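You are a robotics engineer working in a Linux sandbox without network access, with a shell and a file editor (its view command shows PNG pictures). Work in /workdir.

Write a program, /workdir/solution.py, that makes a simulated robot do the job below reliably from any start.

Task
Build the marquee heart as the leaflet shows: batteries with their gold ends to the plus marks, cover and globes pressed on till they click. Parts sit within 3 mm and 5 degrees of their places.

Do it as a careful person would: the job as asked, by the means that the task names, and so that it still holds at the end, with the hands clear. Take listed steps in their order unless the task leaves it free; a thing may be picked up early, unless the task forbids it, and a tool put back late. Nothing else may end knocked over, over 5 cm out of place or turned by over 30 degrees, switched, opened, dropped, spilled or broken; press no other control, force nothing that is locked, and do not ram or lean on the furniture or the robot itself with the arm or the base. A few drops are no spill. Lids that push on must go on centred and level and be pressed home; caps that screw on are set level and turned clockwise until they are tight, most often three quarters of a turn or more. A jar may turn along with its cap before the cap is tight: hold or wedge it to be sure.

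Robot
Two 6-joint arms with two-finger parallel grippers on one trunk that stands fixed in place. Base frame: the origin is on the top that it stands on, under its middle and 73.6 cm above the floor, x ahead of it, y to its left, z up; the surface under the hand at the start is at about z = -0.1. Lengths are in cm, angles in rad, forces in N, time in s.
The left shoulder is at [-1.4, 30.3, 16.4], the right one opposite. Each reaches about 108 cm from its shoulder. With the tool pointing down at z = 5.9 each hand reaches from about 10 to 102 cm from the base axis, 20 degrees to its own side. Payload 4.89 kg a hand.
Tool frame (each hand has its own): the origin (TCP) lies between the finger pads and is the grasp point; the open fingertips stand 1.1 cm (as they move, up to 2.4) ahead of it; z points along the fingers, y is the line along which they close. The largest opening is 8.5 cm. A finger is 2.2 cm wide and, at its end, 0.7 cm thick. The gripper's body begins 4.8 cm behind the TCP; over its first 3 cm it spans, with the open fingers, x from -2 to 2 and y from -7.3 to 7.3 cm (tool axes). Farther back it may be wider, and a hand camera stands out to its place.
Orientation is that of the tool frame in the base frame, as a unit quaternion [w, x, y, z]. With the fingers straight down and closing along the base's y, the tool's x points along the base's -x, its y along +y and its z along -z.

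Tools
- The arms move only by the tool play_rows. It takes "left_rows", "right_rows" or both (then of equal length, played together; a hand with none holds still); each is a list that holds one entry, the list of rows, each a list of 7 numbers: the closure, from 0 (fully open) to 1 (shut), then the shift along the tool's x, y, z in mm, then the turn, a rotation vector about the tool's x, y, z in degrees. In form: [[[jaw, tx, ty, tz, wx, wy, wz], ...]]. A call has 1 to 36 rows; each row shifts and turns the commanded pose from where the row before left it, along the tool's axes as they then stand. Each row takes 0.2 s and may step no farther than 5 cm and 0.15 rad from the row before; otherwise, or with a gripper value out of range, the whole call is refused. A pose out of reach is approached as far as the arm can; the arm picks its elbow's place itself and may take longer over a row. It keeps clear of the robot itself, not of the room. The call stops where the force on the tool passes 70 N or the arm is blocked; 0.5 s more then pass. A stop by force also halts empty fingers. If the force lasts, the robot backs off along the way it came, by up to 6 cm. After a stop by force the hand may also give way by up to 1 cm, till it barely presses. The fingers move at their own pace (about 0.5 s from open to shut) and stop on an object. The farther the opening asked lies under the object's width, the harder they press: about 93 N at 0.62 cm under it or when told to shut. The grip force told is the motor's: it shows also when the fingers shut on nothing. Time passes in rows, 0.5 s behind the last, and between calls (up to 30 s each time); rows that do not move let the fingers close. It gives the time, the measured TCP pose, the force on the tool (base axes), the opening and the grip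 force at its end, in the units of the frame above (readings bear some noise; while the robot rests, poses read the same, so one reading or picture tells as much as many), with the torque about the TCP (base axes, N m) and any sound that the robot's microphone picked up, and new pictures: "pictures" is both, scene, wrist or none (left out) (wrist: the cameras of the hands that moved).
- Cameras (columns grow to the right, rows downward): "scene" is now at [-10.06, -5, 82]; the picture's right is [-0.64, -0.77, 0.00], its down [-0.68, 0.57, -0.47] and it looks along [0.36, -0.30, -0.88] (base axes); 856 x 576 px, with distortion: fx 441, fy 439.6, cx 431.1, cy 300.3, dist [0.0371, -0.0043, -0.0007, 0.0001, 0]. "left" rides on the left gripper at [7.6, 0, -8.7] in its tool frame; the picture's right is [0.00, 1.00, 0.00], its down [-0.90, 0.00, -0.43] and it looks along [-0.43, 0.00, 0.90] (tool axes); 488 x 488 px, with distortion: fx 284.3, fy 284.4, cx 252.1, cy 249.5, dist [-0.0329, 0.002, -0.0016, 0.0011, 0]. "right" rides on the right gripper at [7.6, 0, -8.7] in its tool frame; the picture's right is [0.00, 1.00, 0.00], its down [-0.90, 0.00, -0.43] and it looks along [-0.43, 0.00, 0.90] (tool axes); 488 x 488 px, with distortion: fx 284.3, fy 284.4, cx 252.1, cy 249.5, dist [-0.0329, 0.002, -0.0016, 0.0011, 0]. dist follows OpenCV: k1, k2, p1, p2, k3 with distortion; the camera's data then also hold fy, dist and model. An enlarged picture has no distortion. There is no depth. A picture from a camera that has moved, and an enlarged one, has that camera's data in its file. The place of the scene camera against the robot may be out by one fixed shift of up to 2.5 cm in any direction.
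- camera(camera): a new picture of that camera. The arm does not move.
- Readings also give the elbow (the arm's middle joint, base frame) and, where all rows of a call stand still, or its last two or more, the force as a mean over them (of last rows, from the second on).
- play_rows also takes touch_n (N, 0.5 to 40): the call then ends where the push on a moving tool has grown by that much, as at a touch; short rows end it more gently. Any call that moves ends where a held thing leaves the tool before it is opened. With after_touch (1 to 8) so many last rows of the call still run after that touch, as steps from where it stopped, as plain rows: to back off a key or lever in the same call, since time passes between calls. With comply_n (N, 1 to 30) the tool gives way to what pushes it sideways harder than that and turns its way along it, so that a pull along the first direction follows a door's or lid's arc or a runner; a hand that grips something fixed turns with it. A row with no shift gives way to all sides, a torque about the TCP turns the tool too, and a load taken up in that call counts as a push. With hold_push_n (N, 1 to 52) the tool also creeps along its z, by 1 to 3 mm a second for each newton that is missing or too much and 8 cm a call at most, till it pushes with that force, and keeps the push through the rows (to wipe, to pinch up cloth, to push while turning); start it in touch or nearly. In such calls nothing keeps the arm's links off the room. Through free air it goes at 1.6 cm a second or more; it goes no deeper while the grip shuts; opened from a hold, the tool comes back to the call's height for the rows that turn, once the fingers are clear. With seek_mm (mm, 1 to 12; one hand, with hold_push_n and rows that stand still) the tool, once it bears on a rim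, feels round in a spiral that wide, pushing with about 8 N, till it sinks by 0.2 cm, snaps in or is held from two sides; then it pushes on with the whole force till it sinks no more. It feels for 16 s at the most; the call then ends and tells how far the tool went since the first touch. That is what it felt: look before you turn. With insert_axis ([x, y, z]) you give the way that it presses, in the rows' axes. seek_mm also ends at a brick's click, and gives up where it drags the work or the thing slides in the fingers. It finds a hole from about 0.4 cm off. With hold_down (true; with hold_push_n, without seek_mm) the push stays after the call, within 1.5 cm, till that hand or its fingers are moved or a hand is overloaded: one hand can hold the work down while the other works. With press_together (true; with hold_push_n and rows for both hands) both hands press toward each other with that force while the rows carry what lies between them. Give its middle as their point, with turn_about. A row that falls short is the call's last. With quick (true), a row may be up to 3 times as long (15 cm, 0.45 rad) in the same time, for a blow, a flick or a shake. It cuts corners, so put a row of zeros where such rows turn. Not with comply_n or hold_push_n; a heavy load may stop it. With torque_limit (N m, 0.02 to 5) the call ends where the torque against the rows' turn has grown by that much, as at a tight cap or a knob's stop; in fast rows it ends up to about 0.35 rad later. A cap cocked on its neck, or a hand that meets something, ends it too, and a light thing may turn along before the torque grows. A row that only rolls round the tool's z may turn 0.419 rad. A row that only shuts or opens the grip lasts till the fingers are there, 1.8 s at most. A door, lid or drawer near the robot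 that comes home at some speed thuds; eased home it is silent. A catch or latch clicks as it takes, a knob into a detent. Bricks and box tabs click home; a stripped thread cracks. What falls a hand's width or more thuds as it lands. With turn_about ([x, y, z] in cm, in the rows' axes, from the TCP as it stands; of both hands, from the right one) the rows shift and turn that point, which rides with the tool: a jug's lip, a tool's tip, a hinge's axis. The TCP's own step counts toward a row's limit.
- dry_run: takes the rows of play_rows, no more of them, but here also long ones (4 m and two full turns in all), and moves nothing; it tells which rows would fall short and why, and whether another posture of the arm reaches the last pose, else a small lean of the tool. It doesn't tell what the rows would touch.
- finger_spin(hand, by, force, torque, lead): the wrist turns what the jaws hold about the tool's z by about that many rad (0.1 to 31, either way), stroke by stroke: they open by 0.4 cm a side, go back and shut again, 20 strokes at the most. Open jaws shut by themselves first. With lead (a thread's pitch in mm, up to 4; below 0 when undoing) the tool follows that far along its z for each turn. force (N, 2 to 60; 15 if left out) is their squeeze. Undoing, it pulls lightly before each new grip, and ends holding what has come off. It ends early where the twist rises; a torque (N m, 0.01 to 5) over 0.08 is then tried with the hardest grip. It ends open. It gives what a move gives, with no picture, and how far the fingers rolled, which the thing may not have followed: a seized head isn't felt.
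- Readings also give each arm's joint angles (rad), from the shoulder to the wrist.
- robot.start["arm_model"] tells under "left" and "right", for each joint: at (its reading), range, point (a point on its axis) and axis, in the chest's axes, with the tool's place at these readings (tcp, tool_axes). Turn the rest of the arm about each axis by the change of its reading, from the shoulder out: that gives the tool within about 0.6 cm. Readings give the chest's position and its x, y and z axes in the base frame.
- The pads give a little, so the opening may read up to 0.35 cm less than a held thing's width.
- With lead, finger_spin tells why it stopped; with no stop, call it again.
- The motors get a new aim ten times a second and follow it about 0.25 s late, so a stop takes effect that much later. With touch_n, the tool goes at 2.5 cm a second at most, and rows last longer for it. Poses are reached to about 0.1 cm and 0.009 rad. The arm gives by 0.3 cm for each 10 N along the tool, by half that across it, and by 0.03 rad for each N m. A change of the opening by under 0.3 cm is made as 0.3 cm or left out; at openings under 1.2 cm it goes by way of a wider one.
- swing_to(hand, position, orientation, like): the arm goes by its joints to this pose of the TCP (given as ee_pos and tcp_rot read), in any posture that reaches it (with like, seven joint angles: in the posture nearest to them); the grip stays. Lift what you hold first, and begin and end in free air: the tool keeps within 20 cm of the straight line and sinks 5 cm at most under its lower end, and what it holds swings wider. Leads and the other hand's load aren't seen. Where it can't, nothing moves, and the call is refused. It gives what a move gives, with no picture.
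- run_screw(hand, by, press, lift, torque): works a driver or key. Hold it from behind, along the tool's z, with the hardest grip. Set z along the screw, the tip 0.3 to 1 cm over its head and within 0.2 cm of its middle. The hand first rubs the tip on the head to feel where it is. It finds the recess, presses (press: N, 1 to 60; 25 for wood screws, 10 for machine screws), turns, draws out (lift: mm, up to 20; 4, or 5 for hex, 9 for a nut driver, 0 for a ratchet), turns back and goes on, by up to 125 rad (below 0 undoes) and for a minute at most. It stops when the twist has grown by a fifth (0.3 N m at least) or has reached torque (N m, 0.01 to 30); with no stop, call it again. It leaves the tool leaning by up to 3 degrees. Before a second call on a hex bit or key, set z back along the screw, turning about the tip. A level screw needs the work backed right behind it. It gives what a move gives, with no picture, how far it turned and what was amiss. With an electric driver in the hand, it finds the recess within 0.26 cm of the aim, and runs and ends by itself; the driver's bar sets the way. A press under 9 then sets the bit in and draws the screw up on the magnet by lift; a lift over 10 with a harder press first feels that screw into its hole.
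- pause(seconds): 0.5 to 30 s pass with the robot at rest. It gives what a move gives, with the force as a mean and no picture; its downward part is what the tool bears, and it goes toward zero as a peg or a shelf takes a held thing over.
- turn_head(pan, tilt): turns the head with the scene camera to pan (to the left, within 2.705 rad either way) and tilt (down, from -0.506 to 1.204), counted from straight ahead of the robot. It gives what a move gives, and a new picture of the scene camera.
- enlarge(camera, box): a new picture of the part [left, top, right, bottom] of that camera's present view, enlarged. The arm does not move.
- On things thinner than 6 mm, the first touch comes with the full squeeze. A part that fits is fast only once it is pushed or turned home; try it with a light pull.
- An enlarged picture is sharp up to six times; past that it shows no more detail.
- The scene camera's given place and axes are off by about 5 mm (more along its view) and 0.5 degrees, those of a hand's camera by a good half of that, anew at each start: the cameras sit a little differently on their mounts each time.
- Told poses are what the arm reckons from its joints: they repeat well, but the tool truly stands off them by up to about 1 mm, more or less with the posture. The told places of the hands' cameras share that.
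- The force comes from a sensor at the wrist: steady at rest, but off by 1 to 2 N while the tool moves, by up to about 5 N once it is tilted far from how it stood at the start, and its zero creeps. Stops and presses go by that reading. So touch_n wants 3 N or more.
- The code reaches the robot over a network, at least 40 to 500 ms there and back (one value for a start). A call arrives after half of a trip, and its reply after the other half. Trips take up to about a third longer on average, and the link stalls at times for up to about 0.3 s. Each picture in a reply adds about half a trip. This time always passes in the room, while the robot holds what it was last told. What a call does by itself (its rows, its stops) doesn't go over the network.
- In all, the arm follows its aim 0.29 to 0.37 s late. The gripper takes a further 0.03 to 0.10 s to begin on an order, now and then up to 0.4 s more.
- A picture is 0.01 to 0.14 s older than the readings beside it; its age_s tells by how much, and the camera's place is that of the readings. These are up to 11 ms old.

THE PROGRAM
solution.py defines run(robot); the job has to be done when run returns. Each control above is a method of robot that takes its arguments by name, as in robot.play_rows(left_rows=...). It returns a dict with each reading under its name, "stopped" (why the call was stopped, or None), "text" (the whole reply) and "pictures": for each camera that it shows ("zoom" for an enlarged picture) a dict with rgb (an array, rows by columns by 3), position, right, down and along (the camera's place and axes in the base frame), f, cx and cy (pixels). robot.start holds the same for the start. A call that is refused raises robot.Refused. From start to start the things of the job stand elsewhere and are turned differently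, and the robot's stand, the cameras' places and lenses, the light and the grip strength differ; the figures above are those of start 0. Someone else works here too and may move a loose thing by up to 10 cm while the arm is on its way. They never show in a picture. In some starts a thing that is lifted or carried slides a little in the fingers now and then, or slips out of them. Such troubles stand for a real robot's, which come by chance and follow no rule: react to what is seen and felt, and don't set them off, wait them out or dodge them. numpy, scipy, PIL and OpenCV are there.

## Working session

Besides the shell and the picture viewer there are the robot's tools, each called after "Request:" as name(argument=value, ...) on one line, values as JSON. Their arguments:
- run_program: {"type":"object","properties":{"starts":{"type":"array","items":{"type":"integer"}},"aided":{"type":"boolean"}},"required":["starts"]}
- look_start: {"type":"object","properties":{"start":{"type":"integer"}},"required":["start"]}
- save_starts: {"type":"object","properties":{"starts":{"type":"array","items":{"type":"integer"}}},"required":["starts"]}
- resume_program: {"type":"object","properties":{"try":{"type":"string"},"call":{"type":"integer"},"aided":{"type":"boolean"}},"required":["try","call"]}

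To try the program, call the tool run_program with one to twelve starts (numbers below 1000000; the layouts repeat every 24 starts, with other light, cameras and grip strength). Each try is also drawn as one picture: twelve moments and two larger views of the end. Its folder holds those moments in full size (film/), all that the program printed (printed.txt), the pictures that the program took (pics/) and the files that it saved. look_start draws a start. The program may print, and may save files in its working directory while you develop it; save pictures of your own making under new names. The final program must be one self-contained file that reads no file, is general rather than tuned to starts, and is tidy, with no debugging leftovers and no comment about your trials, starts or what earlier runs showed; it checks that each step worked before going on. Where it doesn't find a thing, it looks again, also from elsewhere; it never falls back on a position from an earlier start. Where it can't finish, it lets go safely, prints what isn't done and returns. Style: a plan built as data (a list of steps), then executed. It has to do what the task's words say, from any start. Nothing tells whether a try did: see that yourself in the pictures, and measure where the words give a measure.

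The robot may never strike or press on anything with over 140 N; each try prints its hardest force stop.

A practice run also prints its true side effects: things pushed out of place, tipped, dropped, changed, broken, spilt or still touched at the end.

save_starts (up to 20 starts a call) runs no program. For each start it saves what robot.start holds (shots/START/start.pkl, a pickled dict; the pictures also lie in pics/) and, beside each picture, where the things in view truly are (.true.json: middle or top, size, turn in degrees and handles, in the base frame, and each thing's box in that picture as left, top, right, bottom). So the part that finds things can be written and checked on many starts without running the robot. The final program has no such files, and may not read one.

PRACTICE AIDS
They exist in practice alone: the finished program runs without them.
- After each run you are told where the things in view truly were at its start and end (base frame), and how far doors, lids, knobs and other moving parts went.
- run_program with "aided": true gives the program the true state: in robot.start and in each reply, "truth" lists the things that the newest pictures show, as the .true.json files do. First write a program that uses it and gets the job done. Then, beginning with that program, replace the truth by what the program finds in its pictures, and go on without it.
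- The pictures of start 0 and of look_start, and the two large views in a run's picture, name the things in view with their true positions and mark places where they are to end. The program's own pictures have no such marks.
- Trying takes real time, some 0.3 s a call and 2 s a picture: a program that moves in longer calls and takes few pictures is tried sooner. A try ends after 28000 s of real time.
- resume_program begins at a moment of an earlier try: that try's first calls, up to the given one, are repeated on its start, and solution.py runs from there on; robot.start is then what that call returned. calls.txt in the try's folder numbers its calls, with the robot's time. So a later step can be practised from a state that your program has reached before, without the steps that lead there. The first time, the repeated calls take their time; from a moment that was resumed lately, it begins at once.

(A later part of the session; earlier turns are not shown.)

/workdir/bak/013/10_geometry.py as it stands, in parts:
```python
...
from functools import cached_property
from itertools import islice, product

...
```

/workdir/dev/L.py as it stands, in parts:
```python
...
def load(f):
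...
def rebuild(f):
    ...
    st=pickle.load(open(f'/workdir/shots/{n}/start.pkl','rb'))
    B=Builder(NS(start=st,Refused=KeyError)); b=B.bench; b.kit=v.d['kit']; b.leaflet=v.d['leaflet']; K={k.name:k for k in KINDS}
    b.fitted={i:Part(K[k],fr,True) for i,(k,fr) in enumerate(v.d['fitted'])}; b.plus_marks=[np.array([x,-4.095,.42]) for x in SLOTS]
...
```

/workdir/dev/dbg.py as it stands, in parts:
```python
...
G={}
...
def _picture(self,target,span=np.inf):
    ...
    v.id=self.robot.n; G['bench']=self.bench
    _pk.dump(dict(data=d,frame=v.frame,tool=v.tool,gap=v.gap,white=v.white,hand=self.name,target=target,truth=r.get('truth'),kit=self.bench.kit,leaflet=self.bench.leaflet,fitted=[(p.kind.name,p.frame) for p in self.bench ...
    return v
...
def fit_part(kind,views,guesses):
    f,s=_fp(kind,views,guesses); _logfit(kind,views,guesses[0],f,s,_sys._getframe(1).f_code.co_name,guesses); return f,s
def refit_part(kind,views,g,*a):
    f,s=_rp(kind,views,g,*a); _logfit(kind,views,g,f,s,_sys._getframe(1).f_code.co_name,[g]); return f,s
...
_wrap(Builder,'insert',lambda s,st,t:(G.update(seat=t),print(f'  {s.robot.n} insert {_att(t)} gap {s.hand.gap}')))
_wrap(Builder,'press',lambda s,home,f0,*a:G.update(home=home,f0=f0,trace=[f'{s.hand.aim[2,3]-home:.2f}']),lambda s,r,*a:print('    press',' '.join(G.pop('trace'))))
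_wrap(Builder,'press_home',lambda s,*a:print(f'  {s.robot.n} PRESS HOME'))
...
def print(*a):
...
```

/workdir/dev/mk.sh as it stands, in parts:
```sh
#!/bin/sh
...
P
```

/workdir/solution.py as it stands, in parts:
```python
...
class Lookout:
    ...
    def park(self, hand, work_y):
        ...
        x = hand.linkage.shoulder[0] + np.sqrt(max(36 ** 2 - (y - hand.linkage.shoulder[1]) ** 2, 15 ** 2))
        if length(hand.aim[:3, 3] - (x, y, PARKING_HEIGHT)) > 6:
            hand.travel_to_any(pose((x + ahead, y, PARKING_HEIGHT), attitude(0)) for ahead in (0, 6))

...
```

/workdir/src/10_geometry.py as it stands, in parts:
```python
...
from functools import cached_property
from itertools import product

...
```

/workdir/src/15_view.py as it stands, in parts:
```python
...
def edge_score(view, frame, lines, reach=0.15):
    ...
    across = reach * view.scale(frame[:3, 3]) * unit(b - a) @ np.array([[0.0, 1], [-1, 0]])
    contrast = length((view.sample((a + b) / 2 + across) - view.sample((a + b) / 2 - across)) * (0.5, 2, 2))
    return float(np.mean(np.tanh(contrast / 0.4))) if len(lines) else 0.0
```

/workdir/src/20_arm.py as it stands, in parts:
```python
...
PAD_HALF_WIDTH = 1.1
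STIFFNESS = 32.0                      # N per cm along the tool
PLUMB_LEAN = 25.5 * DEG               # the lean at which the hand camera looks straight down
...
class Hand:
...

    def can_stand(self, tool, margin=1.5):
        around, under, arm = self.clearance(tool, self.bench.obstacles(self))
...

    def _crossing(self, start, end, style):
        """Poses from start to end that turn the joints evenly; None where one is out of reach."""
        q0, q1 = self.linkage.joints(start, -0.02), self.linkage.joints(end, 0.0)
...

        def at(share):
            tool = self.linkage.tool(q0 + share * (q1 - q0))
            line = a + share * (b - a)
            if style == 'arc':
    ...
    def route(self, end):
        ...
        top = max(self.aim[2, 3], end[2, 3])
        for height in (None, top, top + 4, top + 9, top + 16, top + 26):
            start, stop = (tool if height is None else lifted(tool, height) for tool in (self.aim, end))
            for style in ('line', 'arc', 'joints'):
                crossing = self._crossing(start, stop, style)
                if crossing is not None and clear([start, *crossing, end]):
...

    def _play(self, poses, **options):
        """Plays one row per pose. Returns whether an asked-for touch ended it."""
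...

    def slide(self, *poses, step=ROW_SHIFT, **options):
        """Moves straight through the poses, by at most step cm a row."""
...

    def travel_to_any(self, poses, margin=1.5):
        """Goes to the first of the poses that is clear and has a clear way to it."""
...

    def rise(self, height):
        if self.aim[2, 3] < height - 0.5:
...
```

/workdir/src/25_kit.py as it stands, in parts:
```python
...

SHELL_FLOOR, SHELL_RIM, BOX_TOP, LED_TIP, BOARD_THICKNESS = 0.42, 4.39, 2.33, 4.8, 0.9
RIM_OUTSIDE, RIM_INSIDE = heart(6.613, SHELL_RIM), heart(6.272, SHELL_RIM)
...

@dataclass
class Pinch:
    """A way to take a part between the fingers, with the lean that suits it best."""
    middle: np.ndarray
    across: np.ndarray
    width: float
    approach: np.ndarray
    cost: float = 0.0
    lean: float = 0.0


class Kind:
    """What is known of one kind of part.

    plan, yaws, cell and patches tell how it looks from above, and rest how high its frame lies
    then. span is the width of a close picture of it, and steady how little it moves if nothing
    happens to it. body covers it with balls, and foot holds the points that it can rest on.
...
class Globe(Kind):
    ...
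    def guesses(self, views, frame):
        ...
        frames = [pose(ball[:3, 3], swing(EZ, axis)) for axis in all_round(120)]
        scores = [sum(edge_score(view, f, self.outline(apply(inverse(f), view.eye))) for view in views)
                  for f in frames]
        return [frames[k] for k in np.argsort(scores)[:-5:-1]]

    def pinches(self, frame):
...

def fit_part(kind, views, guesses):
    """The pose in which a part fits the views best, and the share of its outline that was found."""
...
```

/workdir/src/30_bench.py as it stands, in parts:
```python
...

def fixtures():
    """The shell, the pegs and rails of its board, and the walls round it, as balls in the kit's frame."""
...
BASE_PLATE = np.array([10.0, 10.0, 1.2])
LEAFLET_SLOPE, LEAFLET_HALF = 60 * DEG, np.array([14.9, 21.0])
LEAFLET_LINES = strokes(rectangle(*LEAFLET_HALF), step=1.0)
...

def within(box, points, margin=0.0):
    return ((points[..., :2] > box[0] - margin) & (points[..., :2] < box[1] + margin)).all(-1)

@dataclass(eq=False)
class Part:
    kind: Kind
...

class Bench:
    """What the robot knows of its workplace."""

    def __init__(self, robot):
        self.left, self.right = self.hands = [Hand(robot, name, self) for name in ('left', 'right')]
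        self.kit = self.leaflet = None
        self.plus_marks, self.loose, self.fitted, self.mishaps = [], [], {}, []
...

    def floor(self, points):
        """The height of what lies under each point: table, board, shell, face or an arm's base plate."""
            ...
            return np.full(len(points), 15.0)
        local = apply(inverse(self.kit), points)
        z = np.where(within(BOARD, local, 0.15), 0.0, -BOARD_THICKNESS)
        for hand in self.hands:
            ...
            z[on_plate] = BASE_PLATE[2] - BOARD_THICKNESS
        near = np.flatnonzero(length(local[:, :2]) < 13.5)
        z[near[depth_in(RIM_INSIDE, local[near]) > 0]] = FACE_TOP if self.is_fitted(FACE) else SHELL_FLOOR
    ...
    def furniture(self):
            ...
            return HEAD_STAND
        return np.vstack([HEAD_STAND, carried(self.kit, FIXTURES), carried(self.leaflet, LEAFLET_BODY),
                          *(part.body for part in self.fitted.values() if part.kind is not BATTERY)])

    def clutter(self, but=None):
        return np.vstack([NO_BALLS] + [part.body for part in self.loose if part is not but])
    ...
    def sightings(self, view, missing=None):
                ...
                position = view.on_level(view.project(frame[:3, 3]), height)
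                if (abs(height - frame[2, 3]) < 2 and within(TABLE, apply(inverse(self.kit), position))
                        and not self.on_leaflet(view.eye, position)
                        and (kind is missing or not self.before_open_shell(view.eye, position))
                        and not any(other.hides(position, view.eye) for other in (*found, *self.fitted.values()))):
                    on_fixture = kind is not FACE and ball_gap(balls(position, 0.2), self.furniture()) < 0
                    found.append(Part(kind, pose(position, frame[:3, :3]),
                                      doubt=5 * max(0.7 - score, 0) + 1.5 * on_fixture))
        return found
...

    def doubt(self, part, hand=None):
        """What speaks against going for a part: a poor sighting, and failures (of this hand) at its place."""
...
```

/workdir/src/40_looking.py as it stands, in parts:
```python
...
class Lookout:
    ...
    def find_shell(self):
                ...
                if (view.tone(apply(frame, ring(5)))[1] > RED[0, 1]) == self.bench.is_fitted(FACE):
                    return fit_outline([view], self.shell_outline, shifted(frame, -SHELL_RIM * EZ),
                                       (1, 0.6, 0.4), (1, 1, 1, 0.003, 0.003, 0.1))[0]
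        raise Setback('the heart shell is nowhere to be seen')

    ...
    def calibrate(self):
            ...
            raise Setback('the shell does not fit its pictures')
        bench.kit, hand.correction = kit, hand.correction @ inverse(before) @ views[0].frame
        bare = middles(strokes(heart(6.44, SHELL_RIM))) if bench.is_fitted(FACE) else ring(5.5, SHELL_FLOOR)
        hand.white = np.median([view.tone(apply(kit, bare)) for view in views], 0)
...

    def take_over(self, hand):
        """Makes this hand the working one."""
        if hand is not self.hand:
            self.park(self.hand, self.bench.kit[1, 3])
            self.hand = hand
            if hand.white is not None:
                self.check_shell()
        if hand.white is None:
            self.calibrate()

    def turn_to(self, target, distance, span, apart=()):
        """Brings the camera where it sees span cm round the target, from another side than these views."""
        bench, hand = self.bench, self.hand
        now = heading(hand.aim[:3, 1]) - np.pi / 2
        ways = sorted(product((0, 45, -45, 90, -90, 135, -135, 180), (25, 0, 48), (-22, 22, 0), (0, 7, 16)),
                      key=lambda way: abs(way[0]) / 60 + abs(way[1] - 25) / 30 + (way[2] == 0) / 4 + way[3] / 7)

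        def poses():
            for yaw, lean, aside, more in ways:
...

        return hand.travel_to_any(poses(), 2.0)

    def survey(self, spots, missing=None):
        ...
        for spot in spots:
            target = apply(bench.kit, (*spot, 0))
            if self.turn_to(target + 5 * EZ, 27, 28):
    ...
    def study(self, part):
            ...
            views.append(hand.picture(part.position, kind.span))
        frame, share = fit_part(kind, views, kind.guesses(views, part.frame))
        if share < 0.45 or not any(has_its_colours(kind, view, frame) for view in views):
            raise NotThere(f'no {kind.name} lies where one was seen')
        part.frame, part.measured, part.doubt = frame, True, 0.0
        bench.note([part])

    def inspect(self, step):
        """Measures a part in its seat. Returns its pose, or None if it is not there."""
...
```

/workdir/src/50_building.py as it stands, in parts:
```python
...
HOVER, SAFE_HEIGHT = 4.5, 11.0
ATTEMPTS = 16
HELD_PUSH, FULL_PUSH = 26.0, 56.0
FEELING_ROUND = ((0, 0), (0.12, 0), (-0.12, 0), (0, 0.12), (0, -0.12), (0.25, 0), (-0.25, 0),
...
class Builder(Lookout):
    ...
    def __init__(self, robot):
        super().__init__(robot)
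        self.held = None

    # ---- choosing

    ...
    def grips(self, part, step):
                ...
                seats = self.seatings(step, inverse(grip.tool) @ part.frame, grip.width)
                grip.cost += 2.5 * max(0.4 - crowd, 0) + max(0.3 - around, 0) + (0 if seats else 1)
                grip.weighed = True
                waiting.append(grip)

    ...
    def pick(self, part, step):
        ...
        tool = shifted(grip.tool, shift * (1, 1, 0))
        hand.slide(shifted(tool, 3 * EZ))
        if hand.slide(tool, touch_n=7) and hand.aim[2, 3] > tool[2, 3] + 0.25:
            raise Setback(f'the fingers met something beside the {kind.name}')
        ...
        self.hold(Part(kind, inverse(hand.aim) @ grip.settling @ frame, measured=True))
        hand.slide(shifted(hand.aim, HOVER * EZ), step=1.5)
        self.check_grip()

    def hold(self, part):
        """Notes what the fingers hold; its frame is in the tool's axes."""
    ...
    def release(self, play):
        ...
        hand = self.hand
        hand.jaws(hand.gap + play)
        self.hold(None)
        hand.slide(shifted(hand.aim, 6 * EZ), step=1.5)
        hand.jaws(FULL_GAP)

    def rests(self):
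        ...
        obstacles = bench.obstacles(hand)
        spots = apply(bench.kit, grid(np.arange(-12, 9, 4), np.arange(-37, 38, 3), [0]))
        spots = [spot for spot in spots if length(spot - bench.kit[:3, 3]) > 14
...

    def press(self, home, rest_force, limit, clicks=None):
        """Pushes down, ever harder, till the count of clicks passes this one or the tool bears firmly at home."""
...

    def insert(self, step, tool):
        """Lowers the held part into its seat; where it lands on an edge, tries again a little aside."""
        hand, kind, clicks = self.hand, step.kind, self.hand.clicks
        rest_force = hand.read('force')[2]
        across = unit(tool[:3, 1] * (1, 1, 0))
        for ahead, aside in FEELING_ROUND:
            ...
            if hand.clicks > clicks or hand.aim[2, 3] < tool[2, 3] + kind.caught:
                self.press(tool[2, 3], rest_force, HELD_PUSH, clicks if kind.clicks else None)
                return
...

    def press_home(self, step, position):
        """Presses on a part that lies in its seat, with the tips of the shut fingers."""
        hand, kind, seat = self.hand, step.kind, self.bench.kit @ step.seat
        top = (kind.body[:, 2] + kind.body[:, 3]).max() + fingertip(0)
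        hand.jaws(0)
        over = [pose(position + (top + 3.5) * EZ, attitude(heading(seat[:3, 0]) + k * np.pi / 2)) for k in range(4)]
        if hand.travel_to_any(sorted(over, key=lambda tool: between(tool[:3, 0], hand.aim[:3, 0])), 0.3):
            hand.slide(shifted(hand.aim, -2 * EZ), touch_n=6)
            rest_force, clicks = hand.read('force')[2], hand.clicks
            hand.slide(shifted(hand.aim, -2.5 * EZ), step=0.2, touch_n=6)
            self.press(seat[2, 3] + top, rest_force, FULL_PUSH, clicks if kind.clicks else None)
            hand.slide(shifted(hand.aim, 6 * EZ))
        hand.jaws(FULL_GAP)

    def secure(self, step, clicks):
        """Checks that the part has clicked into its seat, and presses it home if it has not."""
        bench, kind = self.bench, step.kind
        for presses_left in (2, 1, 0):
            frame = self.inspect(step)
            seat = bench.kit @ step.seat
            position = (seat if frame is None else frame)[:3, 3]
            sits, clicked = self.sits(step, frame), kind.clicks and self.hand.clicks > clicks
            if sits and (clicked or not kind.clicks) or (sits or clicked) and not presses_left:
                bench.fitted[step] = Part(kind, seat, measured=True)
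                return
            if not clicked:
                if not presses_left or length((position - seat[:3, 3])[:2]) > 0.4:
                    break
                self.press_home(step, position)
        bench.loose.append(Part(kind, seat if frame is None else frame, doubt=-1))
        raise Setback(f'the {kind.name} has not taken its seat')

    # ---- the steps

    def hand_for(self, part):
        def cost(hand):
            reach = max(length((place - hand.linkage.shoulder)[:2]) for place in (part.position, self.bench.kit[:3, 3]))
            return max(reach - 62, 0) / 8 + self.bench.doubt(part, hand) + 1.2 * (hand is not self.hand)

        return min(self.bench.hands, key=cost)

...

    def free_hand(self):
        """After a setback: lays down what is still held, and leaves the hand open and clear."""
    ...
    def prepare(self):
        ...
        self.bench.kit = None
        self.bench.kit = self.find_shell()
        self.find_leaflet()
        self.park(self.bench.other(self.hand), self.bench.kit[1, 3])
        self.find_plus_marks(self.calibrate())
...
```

```bash
cd /workdir && cat > dev/t.py <<'E'
from ed import *
# ---- board frame, pegs, edges
cut('def fixtures():','LEAFLET_SLOPE, LEAFLET_HALF','''def edge_of(half, z):
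    """Balls along the upper edge of a slab."""
    return balls(middles(strokes(rectangle(*(half - 0.2), z - 0.2), step=0.5)), 0.35)


BOARD_MIDDLE, BOARD_HALF = np.array([-1.0, 0, 0]), np.array([16.0, 42.0])
TABLE_MIDDLE, TABLE_HALF = np.array([-11.0, 0, 0]), np.array([45.0, 59.0])
PLATE_HALF, PLATE_TOP = np.array([10.0, 10.0]), 0.3
SHELL_BODY = np.vstack(
    [balls(middles(strokes(heart(6.44, z), step=0.4))[::2], 0.25) for z in np.linspace(0.6, SHELL_RIM - 0.25, 5)]
    + [balls(at_height(POSTS, z), r) for z, r in ((1, 0.65), (1.9, 0.65), (2.8, 0.65), (3.9, 0.3), (4.5, 0.3))]
    + [balls(grid(np.linspace(-2.1, 2.1, 9), (-2.78, 2.78), (1.4, BOX_TOP - 0.2)), 0.2),
       balls(grid(np.linspace(-2.1, 2.1, 9), (-1.6, 1.6), [1.05]), 0.2)])
BOARD_BODY = np.vstack([
    balls(grid((1, 8), -17.5 - 5.2 * np.arange(5), [0.33]), 0.4),                            # pegs for the globes
    balls(grid((-6.55, -8.45, -11.55, -13.45), (-17.55, -17.85, -21.15, -21.45), (0.3, 0.62)), 0.28),   # cradles
    balls(at_height(mirrored((3.5, 12.6), (-6.5, 5.8), (10.7, 5.4)), 0.7), 0.6),             # pegs round the shell
    balls(grid(np.linspace(-3.3, 5.5, 10), (25.3, 34.7), [0.4]), 0.5),                       # rails for the face
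    carried(pose(BOARD_MIDDLE), edge_of(BOARD_HALF, 0))])
WALLS = balls(np.vstack([grid([40], np.arange(-72, 97, 8), np.arange(0, 72, 8)),
                         grid(np.arange(-16, 40, 8), [103], np.arange(0, 72, 8))]), 6.0)
''')
cut('def within(box','@dataclass(eq=False)\nclass Part','''def beyond(middle, half, points):
    """How far the points lie outside a level rectangle."""
    return (np.abs(points - middle)[..., :2] - half).max(-1)


''')
sub("self.kit = self.leaflet = None","self.kit = self.board = self.leaflet = None")
cut("        local = apply(inverse(self.kit), points)\n        z = np.where","        near = np.flatnonzero",'''        z = np.where(self.off_board(points) < 0.15, 0.0, -BOARD_THICKNESS)
        for hand in self.hands:
            z[beyond(hand.linkage.shoulder, PLATE_HALF, points) < 0.15] = PLATE_TOP
        local = apply(inverse(self.kit), points)
''')
sub('''    def floor(self, points):''','''    def off_board(self, points):
        return beyond(BOARD_MIDDLE, BOARD_HALF, apply(inverse(self.board), points))

    def floor(self, points):''')
cut("        return np.vstack([HEAD_STAND, carried(self.kit, FIXTURES)","    def clutter",'''        plates = [pose((*hand.linkage.shoulder[:2], self.board[2, 3])) for hand in self.hands]
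        return np.vstack([HEAD_STAND, carried(self.kit, SHELL_BODY), carried(self.board, BOARD_BODY),
                          carried(self.board, WALLS), carried(self.leaflet, LEAFLET_BODY),
                          *(carried(plate, PLATE_BODY) for plate in plates),
                          *(part.body for part in self.fitted.values() if part.kind is not BATTERY)])

''')
sub("WALLS = balls(","PLATE_BODY = edge_of(PLATE_HALF, PLATE_TOP)\nWALLS = balls(")
sub('''                if (abs(height - frame[2, 3]) < 2 and within(TABLE, apply(inverse(self.kit), position))
''','''                if (abs(height - frame[2, 3]) < 2
                        and beyond(TABLE_MIDDLE, TABLE_HALF, apply(inverse(self.board), position)) < 0
''')
sub('''                    found.append(Part(kind, pose(position, frame[:3, :3]),
                                      doubt=5 * max(0.7 - score, 0) + 1.5 * on_fixture))''','''                    doubt = 5 * max(0.7 - score, 0) + 1.5 * on_fixture + 0.015 * max(self.off_board(position), 0)
                    found.append(Part(kind, pose(position, frame[:3, :3]), doubt=doubt))''')
cut("    def doubt(self, part, hand=None):",None,'''    def mishaps_with(self, part):
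        return [mishap for mishap in self.mishaps if mishap.kind is part.kind and part.is_near(mishap.place)]

    def doubt(self, part):
        """What speaks against going for a part: a poor sighting, and failures at its place."""
        return part.doubt + sum(2.5 if mishap.not_there else 0.4 for mishap in self.mishaps_with(part))
''')
sub('''class Bench:
    """What the robot knows of its workplace."""
''','''@dataclass
class Mishap:
    """A failure to fetch a part."""
    hand: Hand
    kind: Kind
    place: np.ndarray
    not_there: bool


class Bench:
    """What the robot knows of its workplace.

    The shell can shift a little between its pegs: kit follows the shell, and board stays where kit began.
    """
''')
sub("SHELL_FLOOR, SHELL_RIM, BOX_TOP, LED_TIP, BOARD_THICKNESS = 0.42, 4.39, 2.33, 4.8, 0.9","SHELL_FLOOR, SHELL_RIM, BOX_TOP, BOARD_THICKNESS = 0.42, 4.39, 2.33, 0.9")
# ---- looking
sub('''                    return fit_outline([view], self.shell_outline, shifted(frame, -SHELL_RIM * EZ),
                                       (1, 0.6, 0.4), (1, 1, 1, 0.003, 0.003, 0.1))[0]
''','''                    kit, _ = fit_outline([view], self.shell_outline, shifted(frame, -SHELL_RIM * EZ),
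                                         (1, 0.6, 0.4), (1, 1, 1, 0.003, 0.003, 0.1))
                    self.bench.kit = self.bench.board = kit
                    return
''')
sub('''            self.bench.kit = self.find_shell()
            self.calibrate()
''','''            self.find_shell()
            self.calibrate()
''')
sub("        self.bench.kit = self.find_shell()\n","        self.find_shell()\n")
sub('''        bench.kit, hand.correction = kit, hand.correction @ inverse(before) @ views[0].frame
''','''        bench.kit, bench.board = kit, kit @ inverse(bench.kit) @ bench.board
        hand.correction = hand.correction @ inverse(before) @ views[0].frame
''')
cut("    def take_over(self, hand):","    def turn_to",'''    def take_over(self, hand):
        """Makes this hand the working one, if it can measure the shell."""
        before = self.hand
        self.park(self.bench.other(hand), self.bench.kit[1, 3])
        if hand is before:
            return
        try:
            self.hand = hand
            if hand.white is None:
                self.calibrate()
            else:
                self.check_shell()
        except Setback:
            self.hand = before
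            self.park(hand, self.bench.kit[1, 3])
            raise

''')
sub("        return hand.travel_to_any(poses(), 2.0)","        return any(hand.travel_to_any(poses(), 2.0, elbowroom) for elbowroom in (2.5, 0.5))")
sub("target = apply(bench.kit, (*spot, 0))","target = apply(bench.board, (*spot, 0))")
sub('''        frame, share = fit_part(kind, views, kind.guesses(views, part.frame))
''','''        frame, share = seek_part(kind, views, part.frame)
''')
sub('''        part.frame, part.measured, part.doubt = frame, True, 0.0
''','''        part.frame, part.measured, part.doubt = frame, True, 0.0
        for mishap in bench.mishaps_with(part):
            mishap.not_there = False
''')
cut("def fit_part(kind, views, guesses):","def refit_part",'''def contrast(kind, views, frame):
    return np.mean([edge_score(view, frame, kind.outline(apply(inverse(frame), view.eye))) for view in views])


def fit_part(kind, views, guesses):
    """The pose in which a part fits the views best, and the share of its outline that was found."""
    reaches = kind.span * np.array([0.06, 0.04, 0.02, 0.012, 0.012])
    return max((fit_outline(views, kind.outline, guess, reaches) for guess in guesses),
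               key=lambda fit: fit[1] + contrast(kind, views, fit[0]))


def seek_part(kind, views, sighted):
    """As fit_part, for a part that was only sighted. After a poor fit it starts again from all round."""
    frame, share = fit_part(kind, views, kind.guesses(views, sighted))
    if share > 0.85:
        return frame, share
    others = [guess for by in ring(0.7, 0, 6) for guess in kind.guesses(views, shifted(sighted, by))[:2]]
    return fit_part(kind, views, [frame, *others])


''')
sub('''        scores = [sum(edge_score(view, f, self.outline(apply(inverse(f), view.eye))) for view in views)
                  for f in frames]
        return [frames[k] for k in np.argsort(scores)[:-5:-1]]
''','''        return sorted(frames, key=lambda frame: -contrast(self, views, frame))[:4]
''')
sub('''    contrast = length((view.sample((a + b) / 2 + across) - view.sample((a + b) / 2 - across)) * (0.5, 2, 2))
    return float(np.mean(np.tanh(contrast / 0.4)))''','''    leap = length((view.sample((a + b) / 2 + across) - view.sample((a + b) / 2 - across)) * (0.5, 2, 2))
    return float(np.mean(np.tanh(leap / 0.4)))''')
# ---- arm
cut("    def can_stand(self","    def _crossing",'')
sub('''    def _crossing(self, start, end, style):
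        """Poses from start to end that turn the joints evenly; None where one is out of reach."""''','''    def _crossing(self, start, end, style, roll):
        """Poses from start to end, or None. The joints turn evenly, the last one within this part of the way."""''')
sub('''            tool = self.linkage.tool(q0 + share * (q1 - q0))
''','''            tool = self.linkage.tool(q0 + np.append([share] * 5, np.interp(share, roll, (0, 1))) * (q1 - q0))
''')
sub('''        for height in (None, top, top + 4, top + 9, top + 16, top + 26):
''','''        for roll, height in (*product([(0, 1)], (None, top, top + 4, top + 9, top + 16, top + 26)),
                             *product([(0.6, 1), (0, 0.4), (0.35, 0.65)], (None, top + 9))):
''')
sub("self._crossing(start, stop, style)","self._crossing(start, stop, style, roll)")
cut("    def _play(self, poses","    def slide",'''    def _send(self, poses, **options):
        self.reply = self.ask('play_rows', **self._rows(poses), **options)
        self.clicks += sum(line.startswith('heard') and ('snap' in line or 'click' in line)
                           for line in self.reply['text'].splitlines())

    def _is_at(self, tool, within):
        lag = inverse(self.measured()) @ tool
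        give = 1.5 * length(self.read('force')) / STIFFNESS
        return length(lag[:3, 3]) < within + give and length(turn_vector(lag[:3, :3])) < 0.1

    def _play(self, poses, **options):
        """Plays one row per pose. Returns whether an asked-for touch ended it."""
        for first in range(0, len(poses), 36):
            part = [self.aim, *poses[first:first + 36]]
            self._send(part, **options)
            if not self.reply['stopped'] and not self._is_at(part[-1], 0.25):
                self._send(part[-1:] * 4)
            now, stopped = self.measured(), self.reply['stopped']
            if stopped and 'as much as was asked' in stopped:
                line = spaced(part[0], part[1:], 0.02, 0.01)
                self.aim = min([part[0], *line], key=lambda tool: length(tool[:3, 3] - now[:3, 3]))
                return True
            if stopped or not self._is_at(part[-1], 0.5):
                self.aim = now
                raise Setback(f'the {self.name} arm stopped short: {stopped or "out of reach"}')
            self.aim = part[-1]
        return False

''')
cut("    def travel_to_any(self","    def rise",'''    def travel_to_any(self, poses, margin=1.5, elbowroom=0.5):
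        """Goes to the first of the poses that is clear and has a clear way to it."""
        obstacles = self.bench.obstacles(self)

        def is_clear(tool):
            around, under, arm = self.clearance(tool, obstacles)
            return min(around, under) > margin and arm > elbowroom

        for tool in islice(filter(is_clear, poses), 8):
            path = self.route(tool)
            if path is not None:
                self.travel(path)
                return True
        return False

''')
sub("from itertools import product","from itertools import islice, product")
sub("STIFFNESS = 32.0                      # N per cm along the tool","STIFFNESS = 32.0                      # N per cm that the arm gives")
# ---- building
sub("ATTEMPTS = 16\nHELD_PUSH, FULL_PUSH = 26.0, 56.0","ATTEMPTS = 20\nLIGHT_PUSH, HELD_PUSH, FULL_PUSH = 20.0, 42.0, 55.0")
sub('''    cost: float
    weighed: bool = False
''','''    cost: float
    weighed: bool = False

    def likeness(self, other):
        """From 1, where the fingers stand just as in the other grip, to 0."""
        a, b = self.tool, other.tool
        return np.exp(-(length(a[:3, 3] - b[:3, 3]) / 1.5) ** 2 - (length(a[:3, 2] - b[:3, 2]) / 0.6) ** 2
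                      - (length(np.cross(a[:3, 1], b[:3, 1])) / 0.4) ** 2)
''')
sub('''        self.held = None

    # ---- choosing''','''        self.held, self.failed_grips = None, []
        self.placed = {}                # steps whose part lies in its seat unchecked, with the clicks heard before

    # ---- choosing''')
sub('''(0 if seats else 1)
''','''(0 if seats else 1)
                grip.cost += 1.5 * sum(grip.likeness(other) for other in self.failed_grips)
''')
sub('''        hand.slide(shifted(tool, 3 * EZ))
''','''        self.failed_grips.append(grip)
        hand.slide(shifted(tool, 3 * EZ))
''')
sub('''        hand.slide(shifted(hand.aim, HOVER * EZ), step=1.5)
        self.check_grip()
''','''        hand.slide(shifted(hand.aim, HOVER * EZ), step=1.5)
        self.check_grip()
        self.failed_grips.pop()
''')
cut("    def press(self, home","    def insert",'''    def press(self, kind, home, rest_force, limit, clicks):
        """Pushes down, ever harder, till the part has clicked and the tool bears firmly at the height of home.

        Under load the arm gives way sideways, which would cock the part, so the aim is set against that.
        At the limit of the push the part is rocked a little.
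        """
        hand, rocking = self.hand, list(ring(0.25, 0, 6))
        aim, start = hand.aim, hand.measured()[:3, 3]
        limit = limit if kind.clicks else LIGHT_PUSH
        for _ in range(24):
            force, place = hand.read('force') - rest_force, hand.measured()[:3, 3]
            clicked = hand.clicks > clicks or not kind.clicks
            if place[2] < home - 0.35 or (clicked and force[2] > (7 if place[2] < home + 0.15 else LIGHT_PUSH)):
                break
            move = (start - place + force / STIFFNESS) * (1, 1, 0)
            if force[2] < limit:
                move[2] = -min(0.22, (limit + 2 - force[2]) / STIFFNESS)
            elif rocking:
                move += rocking.pop()
            else:
                break
            hand.slide(shifted(hand.aim, np.clip(move, -0.5, 0.5)))
        place = hand.measured()[:3, 3]
        hand.slide(shifted(aim, (*(place - start)[:2], place[2] - aim[2, 3] - 0.03)))

''')
sub("        rest_force = hand.read('force')[2]\n","        rest_force = hand.read('force')\n")
sub("self.press(tool[2, 3], rest_force, HELD_PUSH, clicks if kind.clicks else None)","self.press(kind, tool[2, 3], rest_force, HELD_PUSH, clicks)")
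cut("    def press_home(self","    def free_hand",'''    def press_home(self, step, position):
        """Presses on a part that lies in its seat, with the tips of the shut fingers."""
        hand, kind, seat = self.hand, step.kind, self.bench.kit @ step.seat
        above = position + ((kind.body[:, 2] + kind.body[:, 3]).max() + 3.5) * EZ
        hand.jaws(0)
        for lean in DEG * np.array([0, 20, -20, 38, -38]):
            tip = (-0.9 * PAD_HALF_WIDTH * np.sign(lean), 0, fingertip(0))
            over = [pinned(attitude(heading(seat[:3, 0]) + k * np.pi / 2, lean), tip, above) for k in range(4)]
            if hand.travel_to_any(sorted(over, key=lambda tool: between(tool[:3, 0], hand.aim[:3, 0])), 0.3, 1.5):
                home = hand.aim[2, 3] - 3.5 - (position[2] - seat[2, 3])
                hand.slide(shifted(hand.aim, -2 * EZ), touch_n=6)
                rest_force, clicks = hand.read('force'), hand.clicks
                hand.slide(shifted(hand.aim, -2.5 * EZ), step=0.2, touch_n=6)
                self.press(kind, home, rest_force, FULL_PUSH, clicks)
                hand.slide(shifted(hand.aim, 6 * EZ))
                break
        hand.jaws(FULL_GAP)

    def secure(self, step):
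        """Checks that the part has clicked into its seat, and presses it home if it has not."""
        bench, kind = self.bench, step.kind
        for presses_left in (2, 1, 0):
            frame = self.inspect(step)
            seat = bench.kit @ step.seat
            position = (seat if frame is None else frame)[:3, 3]
            sits, clicked = self.sits(step, frame), kind.clicks and self.hand.clicks > self.placed[step]
            if (clicked and (sits or not presses_left)) or (sits and not kind.clicks):
                bench.fitted[step] = Part(kind, seat, measured=True)
                break
            if not clicked and presses_left and length((position - seat[:3, 3])[:2]) < 0.4:
                self.press_home(step, position)
        del self.placed[step]
        if step not in bench.fitted:
            bench.loose.append(Part(kind, seat if frame is None else frame, doubt=-1))
            raise Setback(f'the {kind.name} has not taken its seat')

    # ---- the steps

    def hand_for(self, part):
        def cost(hand):
            reach = max(length((place - hand.linkage.shoulder)[:2]) for place in (part.position, self.bench.kit[:3, 3]))
            failures = sum(mishap.hand is hand and not mishap.not_there for mishap in self.bench.mishaps_with(part))
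            return (max(reach - 61, 0) / 10) ** 2 + failures + 1.2 * (hand is not self.hand)

        return min(self.bench.hands, key=cost)

    def fetch(self, step):
        part = self.find(step.kind)
        hand = self.hand_for(part)
        try:
            self.take_over(hand)
            self.study(part)
            self.pick(part, step)
        except Setback as trouble:
            self.bench.mishaps.append(Mishap(hand, part.kind, part.position, isinstance(trouble, NotThere)))
            raise

    def place(self, step):
        """Puts the held part into its seat, or lays it down for a better grip. Returns whether it is in."""
        tool, clicks = self.carry(step), self.hand.clicks
        if tool is None:
            self.set_down()
            return False
        try:
            self.insert(step, tool)
        except Setback:
            if self.hand.clicks == clicks and self.still_holds():
                raise
        self.placed[step] = clicks
        self.release(0.5)
        return True

    def attempt(self, step):
        """Takes a step on from where it stands. Returns whether it is done."""
        if step not in self.placed:
            if self.held is None:
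                self.fetch(step)
            if not self.place(step):
                return False
        self.secure(step)
        return True

''')
sub('''        hand.jaws(hand.gap + play)
        self.hold(None)
''','''        self.hold(None)
        hand.jaws(hand.gap + play)
''')
sub("spots = apply(bench.kit, grid(np.arange(-12, 9, 4)","spots = apply(bench.board, grid(np.arange(-12, 9, 4)")
E
python3 dev/t.py && python3 - <<'E'
s=open('/workdir/dev/dbg.py').read()
s=s.replace("lambda s,home,f0,*a:G.update(home=home,f0=f0,trace","lambda s,kind,home,f0,*a:G.update(home=home,f0=f0,p0=s.hand.measured()[:3,3],trace")
s=s.replace("""{h.read('force')[2]-G['f0']:.0f}N\"""","""{(h.read('force')-G['f0'])[2]:.0f}N({length((h.measured()[:3,3]-G['p0'])[:2])*100:.0f},{length((h.read('force')-G['f0'])[:2]):.0f})\"""")
s=s.replace("_logfit(kind,views,guesses[0],f,s,_sys._getframe(1).f_code.co_name,guesses)","_logfit(kind,views,guesses[0],f,s,_sys._getframe(1).f_code.co_name.replace('seek_part','study'),guesses)")
s=s.replace("kit=self.bench.kit,leaflet","kit=self.bench.kit,board=self.bench.board,leaflet")
open('/workdir/dev/dbg.py','w').write(s)
s=open('/workdir/dev/L.py').read()
s=s.replace("b.kit=v.d['kit']; b.leaflet","b.kit=v.d['kit']; b.board=v.d.get('board',b.kit); b.leaflet")
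open('/workdir/dev/L.py','w').write(s)
E
dev/mk.sh dbg; nproc; cat > dev/t2.py <<'E'
from L import *
from multiprocessing import Pool
K={k.name:k for k in KINDS}
def one(f):
    F=pickle.load(open(f,'rb')); k=K[F['kind']]
    if F['share']>.9 and 'globe' in k.name: return
    d=os.path.dirname(f); vs=[load(glob.glob(f'{d}/v{j:04d}*')[0]) for j in F['ids']]
    fr,s=seek_part(k,vs,F['guesses'][0]); p=apply(inverse(vs[0].d['kit']),fr[:3,3])
    if s>.85 and length(fr[:3,3]-F['frame'][:3,3])<.1: return
    col=any(has_its_colours(k,v,fr) for v in vs)
    if not col or s<.25: return
    return f"{k.name[:7]:8s}{d[5:]} {F['ids'][0]} {F['share']:.2f}->{s:.2f} c {contrast(k,vs,fr):.2f} moved {length(fr[:3,3]-F['frame'][:3,3]):.2f} {p.round(1)}"
cv2.setNumThreads(1)
with Pool(4) as p: print('\n'.join(sorted(r for r in p.map(one,sorted(glob.glob('runs/01[345]_*/f*study.pkl')),1) if r)))
E
OMP_NUM_THREADS=1 timeout 550 python3 dev/t2.py
```

```text
2
battery 014_start25 72 0.78->0.84 c 0.91 moved 0.05 [-18.1 -36.9   0.2]
battery 014_start30 67 0.76->0.79 c 0.89 moved 0.02 [ -9.  -36.5   0.8]
battery 014_start34 36 0.80->0.55 c 0.89 moved 0.04 [ 13.  -20.2   0.7]
battery 014_start34 495 0.25->0.37 c 0.48 moved 0.40 [ -0.7 -24.8   0.7]
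battery 014_start34 66 0.92->0.84 c 0.84 moved 0.01 [-24.3 -14.4  -0.1]
battery 014_start42 37 0.90->0.75 c 0.89 moved 0.03 [ -3.1 -16.9   0.6]
battery 015_start28 40 0.85->0.81 c 0.84 moved 0.01 [ -3.4 -21.4   0.6]
battery 015_start28 75 0.83->0.77 c 0.87 moved 0.02 [-15.7 -38.6   0.6]
battery 015_start29 38 0.81->0.82 c 0.87 moved 0.01 [ -0.8 -21.4   0.7]
battery 015_start32 200 0.66->0.81 c 0.86 moved 0.05 [ -7.5 -19.6   0.7]
battery 015_start32 40 0.48->0.78 c 0.91 moved 0.03 [-14.5 -33.3   0.8]
battery 015_start32 76 0.55->0.91 c 0.88 moved 0.72 [ -7.5 -19.6   0.7]
battery 015_start32 89 0.52->0.81 c 0.87 moved 0.75 [ -7.5 -19.5   0.6]
battery 015_start33 132 0.72->0.74 c 0.82 moved 0.02 [ -7.6 -19.5   0.7]
battery 015_start33 41 0.76->0.74 c 0.88 moved 0.01 [-16.  -37.1   0.7]
battery 015_start33 73 0.41->0.79 c 0.84 moved 0.36 [ -7.5 -19.5   0.7]
battery 015_start39 61 0.87->0.83 c 0.88 moved 0.01 [ 8.2 16.9  0.6]
battery 015_start39 94 0.81->0.83 c 0.89 moved 0.00 [ -7.5 -19.4   0.6]
battery 015_start40 88 0.85->0.82 c 0.87 moved 0.03 [-15.5 -21.3   0.7]
cover   013_start0 123 0.82->0.77 c 0.90 moved 0.15 [ -8.8 -27.    0.7]
cover   015_start32 275 0.78->0.78 c 0.88 moved 0.03 [ -5.9 -35.1   0.9]
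face    014_start25 159 0.61->0.82 c 0.99 moved 0.08 [-3.7 33.4  1.1]
white g 014_start30 493 0.37->0.34 c 0.44 moved 0.90 [-6.   5.8  1.4]
white g 015_start32 638 0.15->0.31 c 0.26 moved 1.38 [ -8.5 -58.4   0.7]
white g 015_start32 646 0.27->0.35 c 0.29 moved 0.80 [  8.8 -58.9   0.9]
white g 015_start32 727 0.16->0.26 c 0.36 moved 0.72 [-38.3 -10.4   0.3]
white g 015_start32 737 0.12->0.28 c 0.24 moved 1.65 [ -6.2 -58.6   1.1]
white g 015_start32 753 0.15->0.27 c 0.16 moved 1.10 [-44.9 -47.6  -0.2]
white g 015_start32 761 0.16->0.28 c 0.17 moved 0.91 [ 29.4 -58.1   1.5]
white g 015_start32 833 0.18->0.32 c 0.20 moved 0.85 [  4.1 -58.1  -0.2]
white g 015_start32 843 0.26->0.37 c 0.45 moved 0.95 [-6.1  5.3  0.5]
white g 015_start32 850 0.23->0.29 c 0.22 moved 0.70 [-43.8 -50.3  -0.9]
white g 015_start32 914 0.25->0.30 c 0.38 moved 0.08 [-20.7  -9.7  -0.1]
white g 015_start40 558 0.37->1.00 c 0.54 moved 0.68 [ 13.6 -47.    0. ]
white g 015_start40 653 0.37->0.46 c 0.32 moved 0.34 [-30.3 -51.6   0.8]
white g 015_start40 739 0.20->0.28 c 0.24 moved 0.81 [ 19.9 -57.9   0.1]
white g 015_start40 882 0.38->0.40 c 0.43 moved 0.21 [-22.4  29.4  -0.8]
white g 015_start46 506 0.29->0.44 c 0.39 moved 0.81 [-36.   -9.9   1.8]
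white g 015_start46 515 0.31->0.42 c 0.33 moved 0.54 [-24.2 -57.7  -0.2]
white g 015_start46 589 0.27->0.32 c 0.27 moved 0.83 [-20.4   7.5   1. ]
white g 015_start46 598 0.39->0.32 c 0.46 moved 0.79 [ 5.6 32.2  0.8]
white g 015_start46 608 0.20->0.37 c 0.33 moved 1.04 [-21.1 -57.6  -0.5]
white g 015_start46 691 0.18->0.28 c 0.29 moved 0.88 [ 28.9 -20.   -0.9]
white g 015_start46 765 0.40->0.53 c 0.34 moved 0.54 [-29.6   7.1   1.5]
white g 015_start46 795 0.29->0.27 c 0.13 moved 0.64 [-52.4 -13.2  -0.2]
```

```bash
cd /workdir && cat > dev/t.py <<'E'
from ed import *
cut("def seek_part(kind","def refit_part",'''def seek_part(kind, views, sighted):
    """The pose of a part that was only sighted, or None. After a poor fit it starts again from all round."""
    frame, share = fit_part(kind, views, kind.guesses(views, sighted))
    if share < 0.85:
        others = [guess for by in ring(0.7, 0, 6) for guess in kind.guesses(views, shifted(sighted, by))[:2]]
        frame, share = fit_part(kind, views, [frame, *others])
    there = share + contrast(kind, views, frame) > 1.05 and any(has_its_colours(kind, view, frame) for view in views)
    return frame if there else None


''')
sub('''        frame, share = seek_part(kind, views, part.frame)
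        if share < 0.45 or not any(has_its_colours(kind, view, frame) for view in views):
''','''        frame = seek_part(kind, views, part.frame)
        if frame is None:
''')
sub("(x, y, PARKING_HEIGHT)) > 6:","(x, y, PARKING_HEIGHT)) > 7:")
E
python3 dev/t.py && dev/mk.sh dbg && python3 -m pyflakes solution.py 2>&1 | head
```

```text
python3.13: No module named pyflakes
```

Request:
run_program(starts=[31,32,40,46])

```text
start 31: the program ran to its end; ended at 902 s after 708 calls; force stops 0; side effects: none; picture: runs/018_start31/film.png
truly, at the start (base frame, cm): heart face middle [35.1, -16.0, 2.3], turned -102.0 degrees; battery middle [13.9, -59.1, 1.2], turned 167.0 degrees; battery middle [24.7, -66.0, 1.2], turned 58.0 degrees; battery cover middle [7.5, -70.8, 0.0], turned 89.0 degrees; bulb globe middle [37.2, -84.8, 1.5], turned 85.0 degrees; bulb globe middle [40.4, -71.4, 1.5], turned -41.0 degrees; bulb globe middle [34.8, -71.9, 1.5], turned -15.0 degrees; bulb globe middle [42.1, -88.2, 1.5], turned 99.0 degrees; bulb globe middle [26.3, -71.9, 1.5], turned -43.0 degrees; bulb globe middle [20.6, -92.4, 0.7], turned -95.0 degrees; bulb globe middle [26.4, -90.9, 1.5], turned 86.0 degrees; bulb globe middle [44.1, -84.0, 0.7], turned 169.0 degrees; bulb globe middle [24.4, -84.8, 1.5], turned -57.0 degrees; bulb globe middle [33.9, -64.9, 1.5], turned 98.0 degrees; blue shorts middle [14.4, 13.8, 2.7], its own corners (two of the hem, then the upper outer ends) [[10.1, 15.6, -0.3], [10.1, 2.8, -0.3], [20.9, 1.3, 0.2], [24.6, 14.1, -0.2]], the middle of its top edge [16.2, 5.9, -0.3], 19% lying open
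truly, at the end (base frame, cm): heart face middle [30.1, -50.0, 5.3], turned -96.0 degrees; bulb globe middle [34.8, -59.9, 5.8], turned 61.0 degrees; bulb globe middle [29.9, -58.0, 5.7], turned 66.0 degrees; bulb globe middle [26.3, -53.6, 5.7], turned 16.0 degrees; bulb globe middle [45.1, -95.1, 0.6], turned 70.0 degrees; bulb globe middle [35.5, -50.5, 5.7], turned -179.0 degrees; bulb globe middle [20.6, -92.4, 0.7], turned -95.0 degrees; bulb globe middle [36.8, -41.3, 5.7], turned -95.0 degrees; bulb globe middle [44.1, -83.9, 0.7], turned 176.0 degrees; blue shorts middle [14.4, 13.8, 2.7], its own corners (two of the hem, then the upper outer ends) [[10.1, 15.6, -0.3], [10.1, 2.8, -0.3], [20.9, 1.3, 0.2], [24.6, 14.1, -0.2]], the middle of its top edge [16.2, 5.9, -0.3], 19% lying open
ow globe 3: there is no free spot for the yellow globe
freeing the hand: there is no free spot for the yellow globe
freeing the hand: there is no free spot for the yellow globe
freeing the hand: there is no free spot for the yellow globe
yellow globe 3: there is no free spot for the yellow globe
freeing the hand: there is no free spot for the yellow globe
freeing the hand: there is no free spot for the yellow globe
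freeing the hand: there is no free spot for the yellow globe
yellow globe 3: there is no free spot for the yellow globe
freeing the hand: there is no free spot for the yellow globe
freeing the hand: there is no free spot for the yellow globe
freeing the hand: there is no free spot for the yellow globe
yellow globe 3: there is no free spot for the yellow globe
freeing the hand: there is no free spot for the yellow globe
freeing the hand: there is no free spot for the yellow globe
freeing the hand: there is no free spot for the yellow globe
yellow globe 3: there is no free spot for the yellow globe
freeing the hand: there is no free spot for the yellow globe
freeing the hand: there is no free spot for the yellow globe
freeing the hand: there is no free spot for the yellow globe
yellow globe 3: there is no free spot for the yellow globe
freeing the hand: there is no free spot for the yellow globe
freeing the hand: there is no free spot for the yellow globe
freeing the hand: there is no free spot for the yellow globe
yellow globe 3: there is no free spot for the yellow globe
freeing the hand: there is no free spot for the yellow globe
freeing the hand: there is no free spot for the yellow globe
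freeing the hand: there is no free spot for the yellow globe
yellow globe 3: there is no free spot for the yellow globe
freeing the hand: there is no free spot for the yellow globe
freeing the hand: there is no free spot for the yellow globe
freeing the hand: there is no free spot for the yellow globe
yellow globe 3: there is no free spot for the yellow globe
freeing the hand: there is no free spot for the yellow globe
freeing the hand: there is no free spot for the yellow globe
freeing the hand: there is no free spot for the yellow globe
yellow globe 3: there is no free spot for the yellow globe
freeing the hand: there is no free spot for the yellow globe
freeing the hand: there is no free spot for the yellow globe
freeing the hand: there is no free spot for the yellow globe
Not done: yellow globe 3, yellow globe 4, yellow globe 5
END calls 708 t 902 cpu 73

start 32: the program ran to its end; ended at 989 s after 655 calls; force stops 0; side effects: none; picture: runs/018_start32/film.png
truly, at the start (base frame, cm): heart face middle [29.8, -9.2, 2.0], turned -114.0 degrees; battery middle [21.0, -74.4, 0.9], turned -69.0 degrees; battery middle [28.1, -60.7, 0.9], turned -91.0 degrees; battery cover middle [29.3, -76.3, 0.7], turned 131.0 degrees; bulb globe middle [51.9, -75.2, 0.4], turned 29.0 degrees; bulb globe middle [48.9, -33.8, 1.2], turned -115.0 degrees; bulb globe middle [48.7, -62.8, 1.2], turned 153.0 degrees; bulb globe middle [48.2, -71.1, 1.2], turned 149.0 degrees; bulb globe middle [38.3, -59.7, 1.2], turned 131.0 degrees; bulb globe middle [36.9, -75.9, 1.2], turned -20.0 degrees; bulb globe middle [45.1, -79.6, 1.2], turned 169.0 degrees; bulb globe middle [40.4, -70.5, 1.2], turned -63.0 degrees; bulb globe middle [41.7, -86.0, 0.3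], turned 27.0 degrees; bulb globe middle [31.9, -58.5, 1.2], turned 151.0 degrees; heart shell middle [35.2, -41.3, 2.6], turned -91.0 degrees; project board middle [34.9, -41.3, 0.3], turned -91.0 degrees
truly, at the end (base frame, cm): heart face middle [35.3, -41.2, 5.0], turned -92.0 degrees; bulb globe middle [40.8, -50.8, 5.4], turned 74.0 degrees; bulb globe middle [35.7, -49.3, 5.4], turned 58.0 degrees; bulb globe middle [31.8, -45.2, 5.4], turned 56.0 degrees; bulb globe middle [43.5, -46.2, 5.4], turned -119.0 degrees; bulb globe middle [32.0, -37.2, 5.4], turned -42.0 degrees; bulb globe middle [43.7, -36.8, 5.4], turned 139.0 degrees; bulb globe middle [40.7, -41.4, 5.4], turned -85.0 degrees; bulb globe middle [36.1, -33.3, 5.4], turned -57.0 degrees; bulb globe middle [41.3, -32.1, 5.4], turned 32.0 degrees; bulb globe middle [27.9, -41.0, 5.4], turned 16.0 degrees; blue shorts middle [14.4, 20.9, 2.3], its own corners (two of the hem, then the upper outer ends) [[9.9, 22.3, -0.6], [11.0, 9.6, -0.6], [21.9, 9.0, -0.1], [24.5, 22.0, -0.5]], the middle of its top edge [16.8, 13.1, -0.6], 19% lying open
The marquee heart is built.
END calls 655 t 989 cpu 60

start 40: the program ran to its end; ended at 1267 s after 1018 calls; force stops 0; side effects: none; picture: runs/018_start40/film.png
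truly, at the start (base frame, cm): heart face middle [36.8, 33.1, 2.7], turned -88.0 degrees; battery middle [23.4, -17.1, 1.4], turned 139.0 degrees; battery middle [51.5, -0.2, 1.4], turned -108.0 degrees; battery cover middle [27.8, -30.0, 1.2], turned 164.0 degrees; bulb globe middle [52.0, -32.7, 1.7], turned 73.0 degrees; bulb globe middle [51.8, -7.1, 1.7], turned 2.0 degrees; bulb globe middle [43.7, -14.0, 1.7], turned -6.0 degrees; bulb globe middle [36.2, -20.9, 1.7], turned 20.0 degrees; bulb globe middle [35.2, -14.5, 1.7], turned 22.0 degrees; bulb globe middle [47.5, -33.4, 2.0], turned -88.0 degrees; bulb globe middle [53.7, -42.0, 0.8], turned 34.0 degrees; bulb globe middle [35.3, -34.4, 1.7], turned -73.0 degrees; bulb globe middle [52.0, -28.0, 1.7], turned 98.0 degrees; bulb globe middle [51.4, -15.2, 1.7], turned -69.0 degrees; marquee heart leaflet middle [64.5, 4.5, 13.1], turned -87.0 degrees; heart shell middle [37.6, 4.6, 3.1], turned -88.0 degrees
truly, at the end (base frame, cm): heart face middle [37.8, 4.8, 5.5], turned -89.0 degrees; battery middle [37.2, 4.7, 2.2], turned -89.0 degrees; bulb globe middle [43.7, -4.6, 5.9], turned 85.0 degrees; bulb globe middle [30.4, 4.6, 5.9], turned -111.0 degrees; bulb globe middle [34.3, 8.6, 5.9], turned -74.0 degrees; bulb globe middle [38.3, 12.7, 5.9], turned -90.0 degrees; bulb globe middle [34.5, 0.6, 5.9], turned -121.0 degrees; bulb globe middle [46.0, 9.6, 5.9], turned 1.0 degrees; bulb globe middle [43.4, 14.1, 5.9], turned 49.0 degrees; bulb globe middle [46.2, 0.1, 5.9], turned 47.0 degrees; bulb globe middle [43.2, 4.8, 5.9], turned -170.0 degrees; bulb globe middle [38.5, -3.3, 5.9], turned 82.0 degrees; blue shorts middle [14.1, 65.8, 3.0], its own corners (two of the hem, then the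 upper outer ends) [[9.6, 67.1, 0.0], [11.3, 54.4, 0.0], [22.2, 54.3, 0.4], [24.2, 67.4, 0.1]], the middle of its top edge [16.9, 58.2, -0.1], 19% lying open
yellow globe 5: no yellow globe lies where one was seen
The marquee heart is built.
END calls 1018 t 1267 cpu 66

start 46: the program ran to its end; ended at 1024 s after 693 calls; force stops 0; side effects: none; picture: runs/018_start46/film.png
truly, at the start (base frame, cm): heart face middle [30.4, -12.4, 2.7], turned -170.0 degrees; battery middle [4.7, -58.8, 0.6], turned 63.0 degrees; battery middle [28.9, -64.1, 1.5], turned 4.0 degrees; battery cover middle [10.9, -66.3, 0.4], turned 170.0 degrees; bulb globe middle [30.0, -73.3, 1.9], turned -11.0 degrees; bulb globe middle [30.2, -57.6, 1.9], turned -139.0 degrees; bulb globe middle [42.2, -63.3, 1.9], turned 79.0 degrees; bulb globe middle [46.3, -82.2, 1.9], turned 135.0 degrees; bulb globe middle [46.0, -63.8, 1.9], turned 21.0 degrees; bulb globe middle [39.6, -70.4, 1.9], turned -16.0 degrees; bulb globe middle [30.8, -78.2, 1.9], turned -53.0 degrees; bulb globe middle [49.1, -75.0, 1.0], turned -140.0 degrees; bulb globe middle [40.9, -85.6, 1.0], turned -31.0 degrees; bulb globe middle [35.3, -60.2, 1.9], turned 131.0 degrees
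truly, at the end (base frame, cm): heart face middle [33.5, -41.4, 5.6], turned -92.0 degrees; bulb globe middle [30.2, -37.3, 6.0], turned -34.0 degrees; bulb globe middle [30.0, -45.3, 6.0], turned 64.0 degrees; bulb globe middle [42.0, -36.9, 6.0], turned 107.0 degrees; bulb globe middle [39.0, -50.9, 6.0], turned 115.0 degrees; bulb globe middle [34.4, -33.4, 6.0], turned -57.0 degrees; bulb globe middle [38.9, -41.6, 6.0], turned -84.0 degrees; bulb globe middle [41.7, -46.4, 6.0], turned -143.0 degrees; bulb globe middle [39.5, -32.2, 6.0], turned -56.0 degrees; bulb globe middle [33.9, -49.5, 6.0], turned 34.0 degrees; blue shorts middle [14.7, 21.5, 3.1], its own corners (two of the hem, then the upper outer ends) [[10.3, 23.0, 0.0], [11.0, 10.3, 0.0], [21.8, 9.3, 0.5], [24.9, 22.3, 0.2]], the middle of its top edge [16.9, 13.6, 0.0], 18% lying open
The marquee heart is built.
END calls 693 t 1024 cpu 59
```

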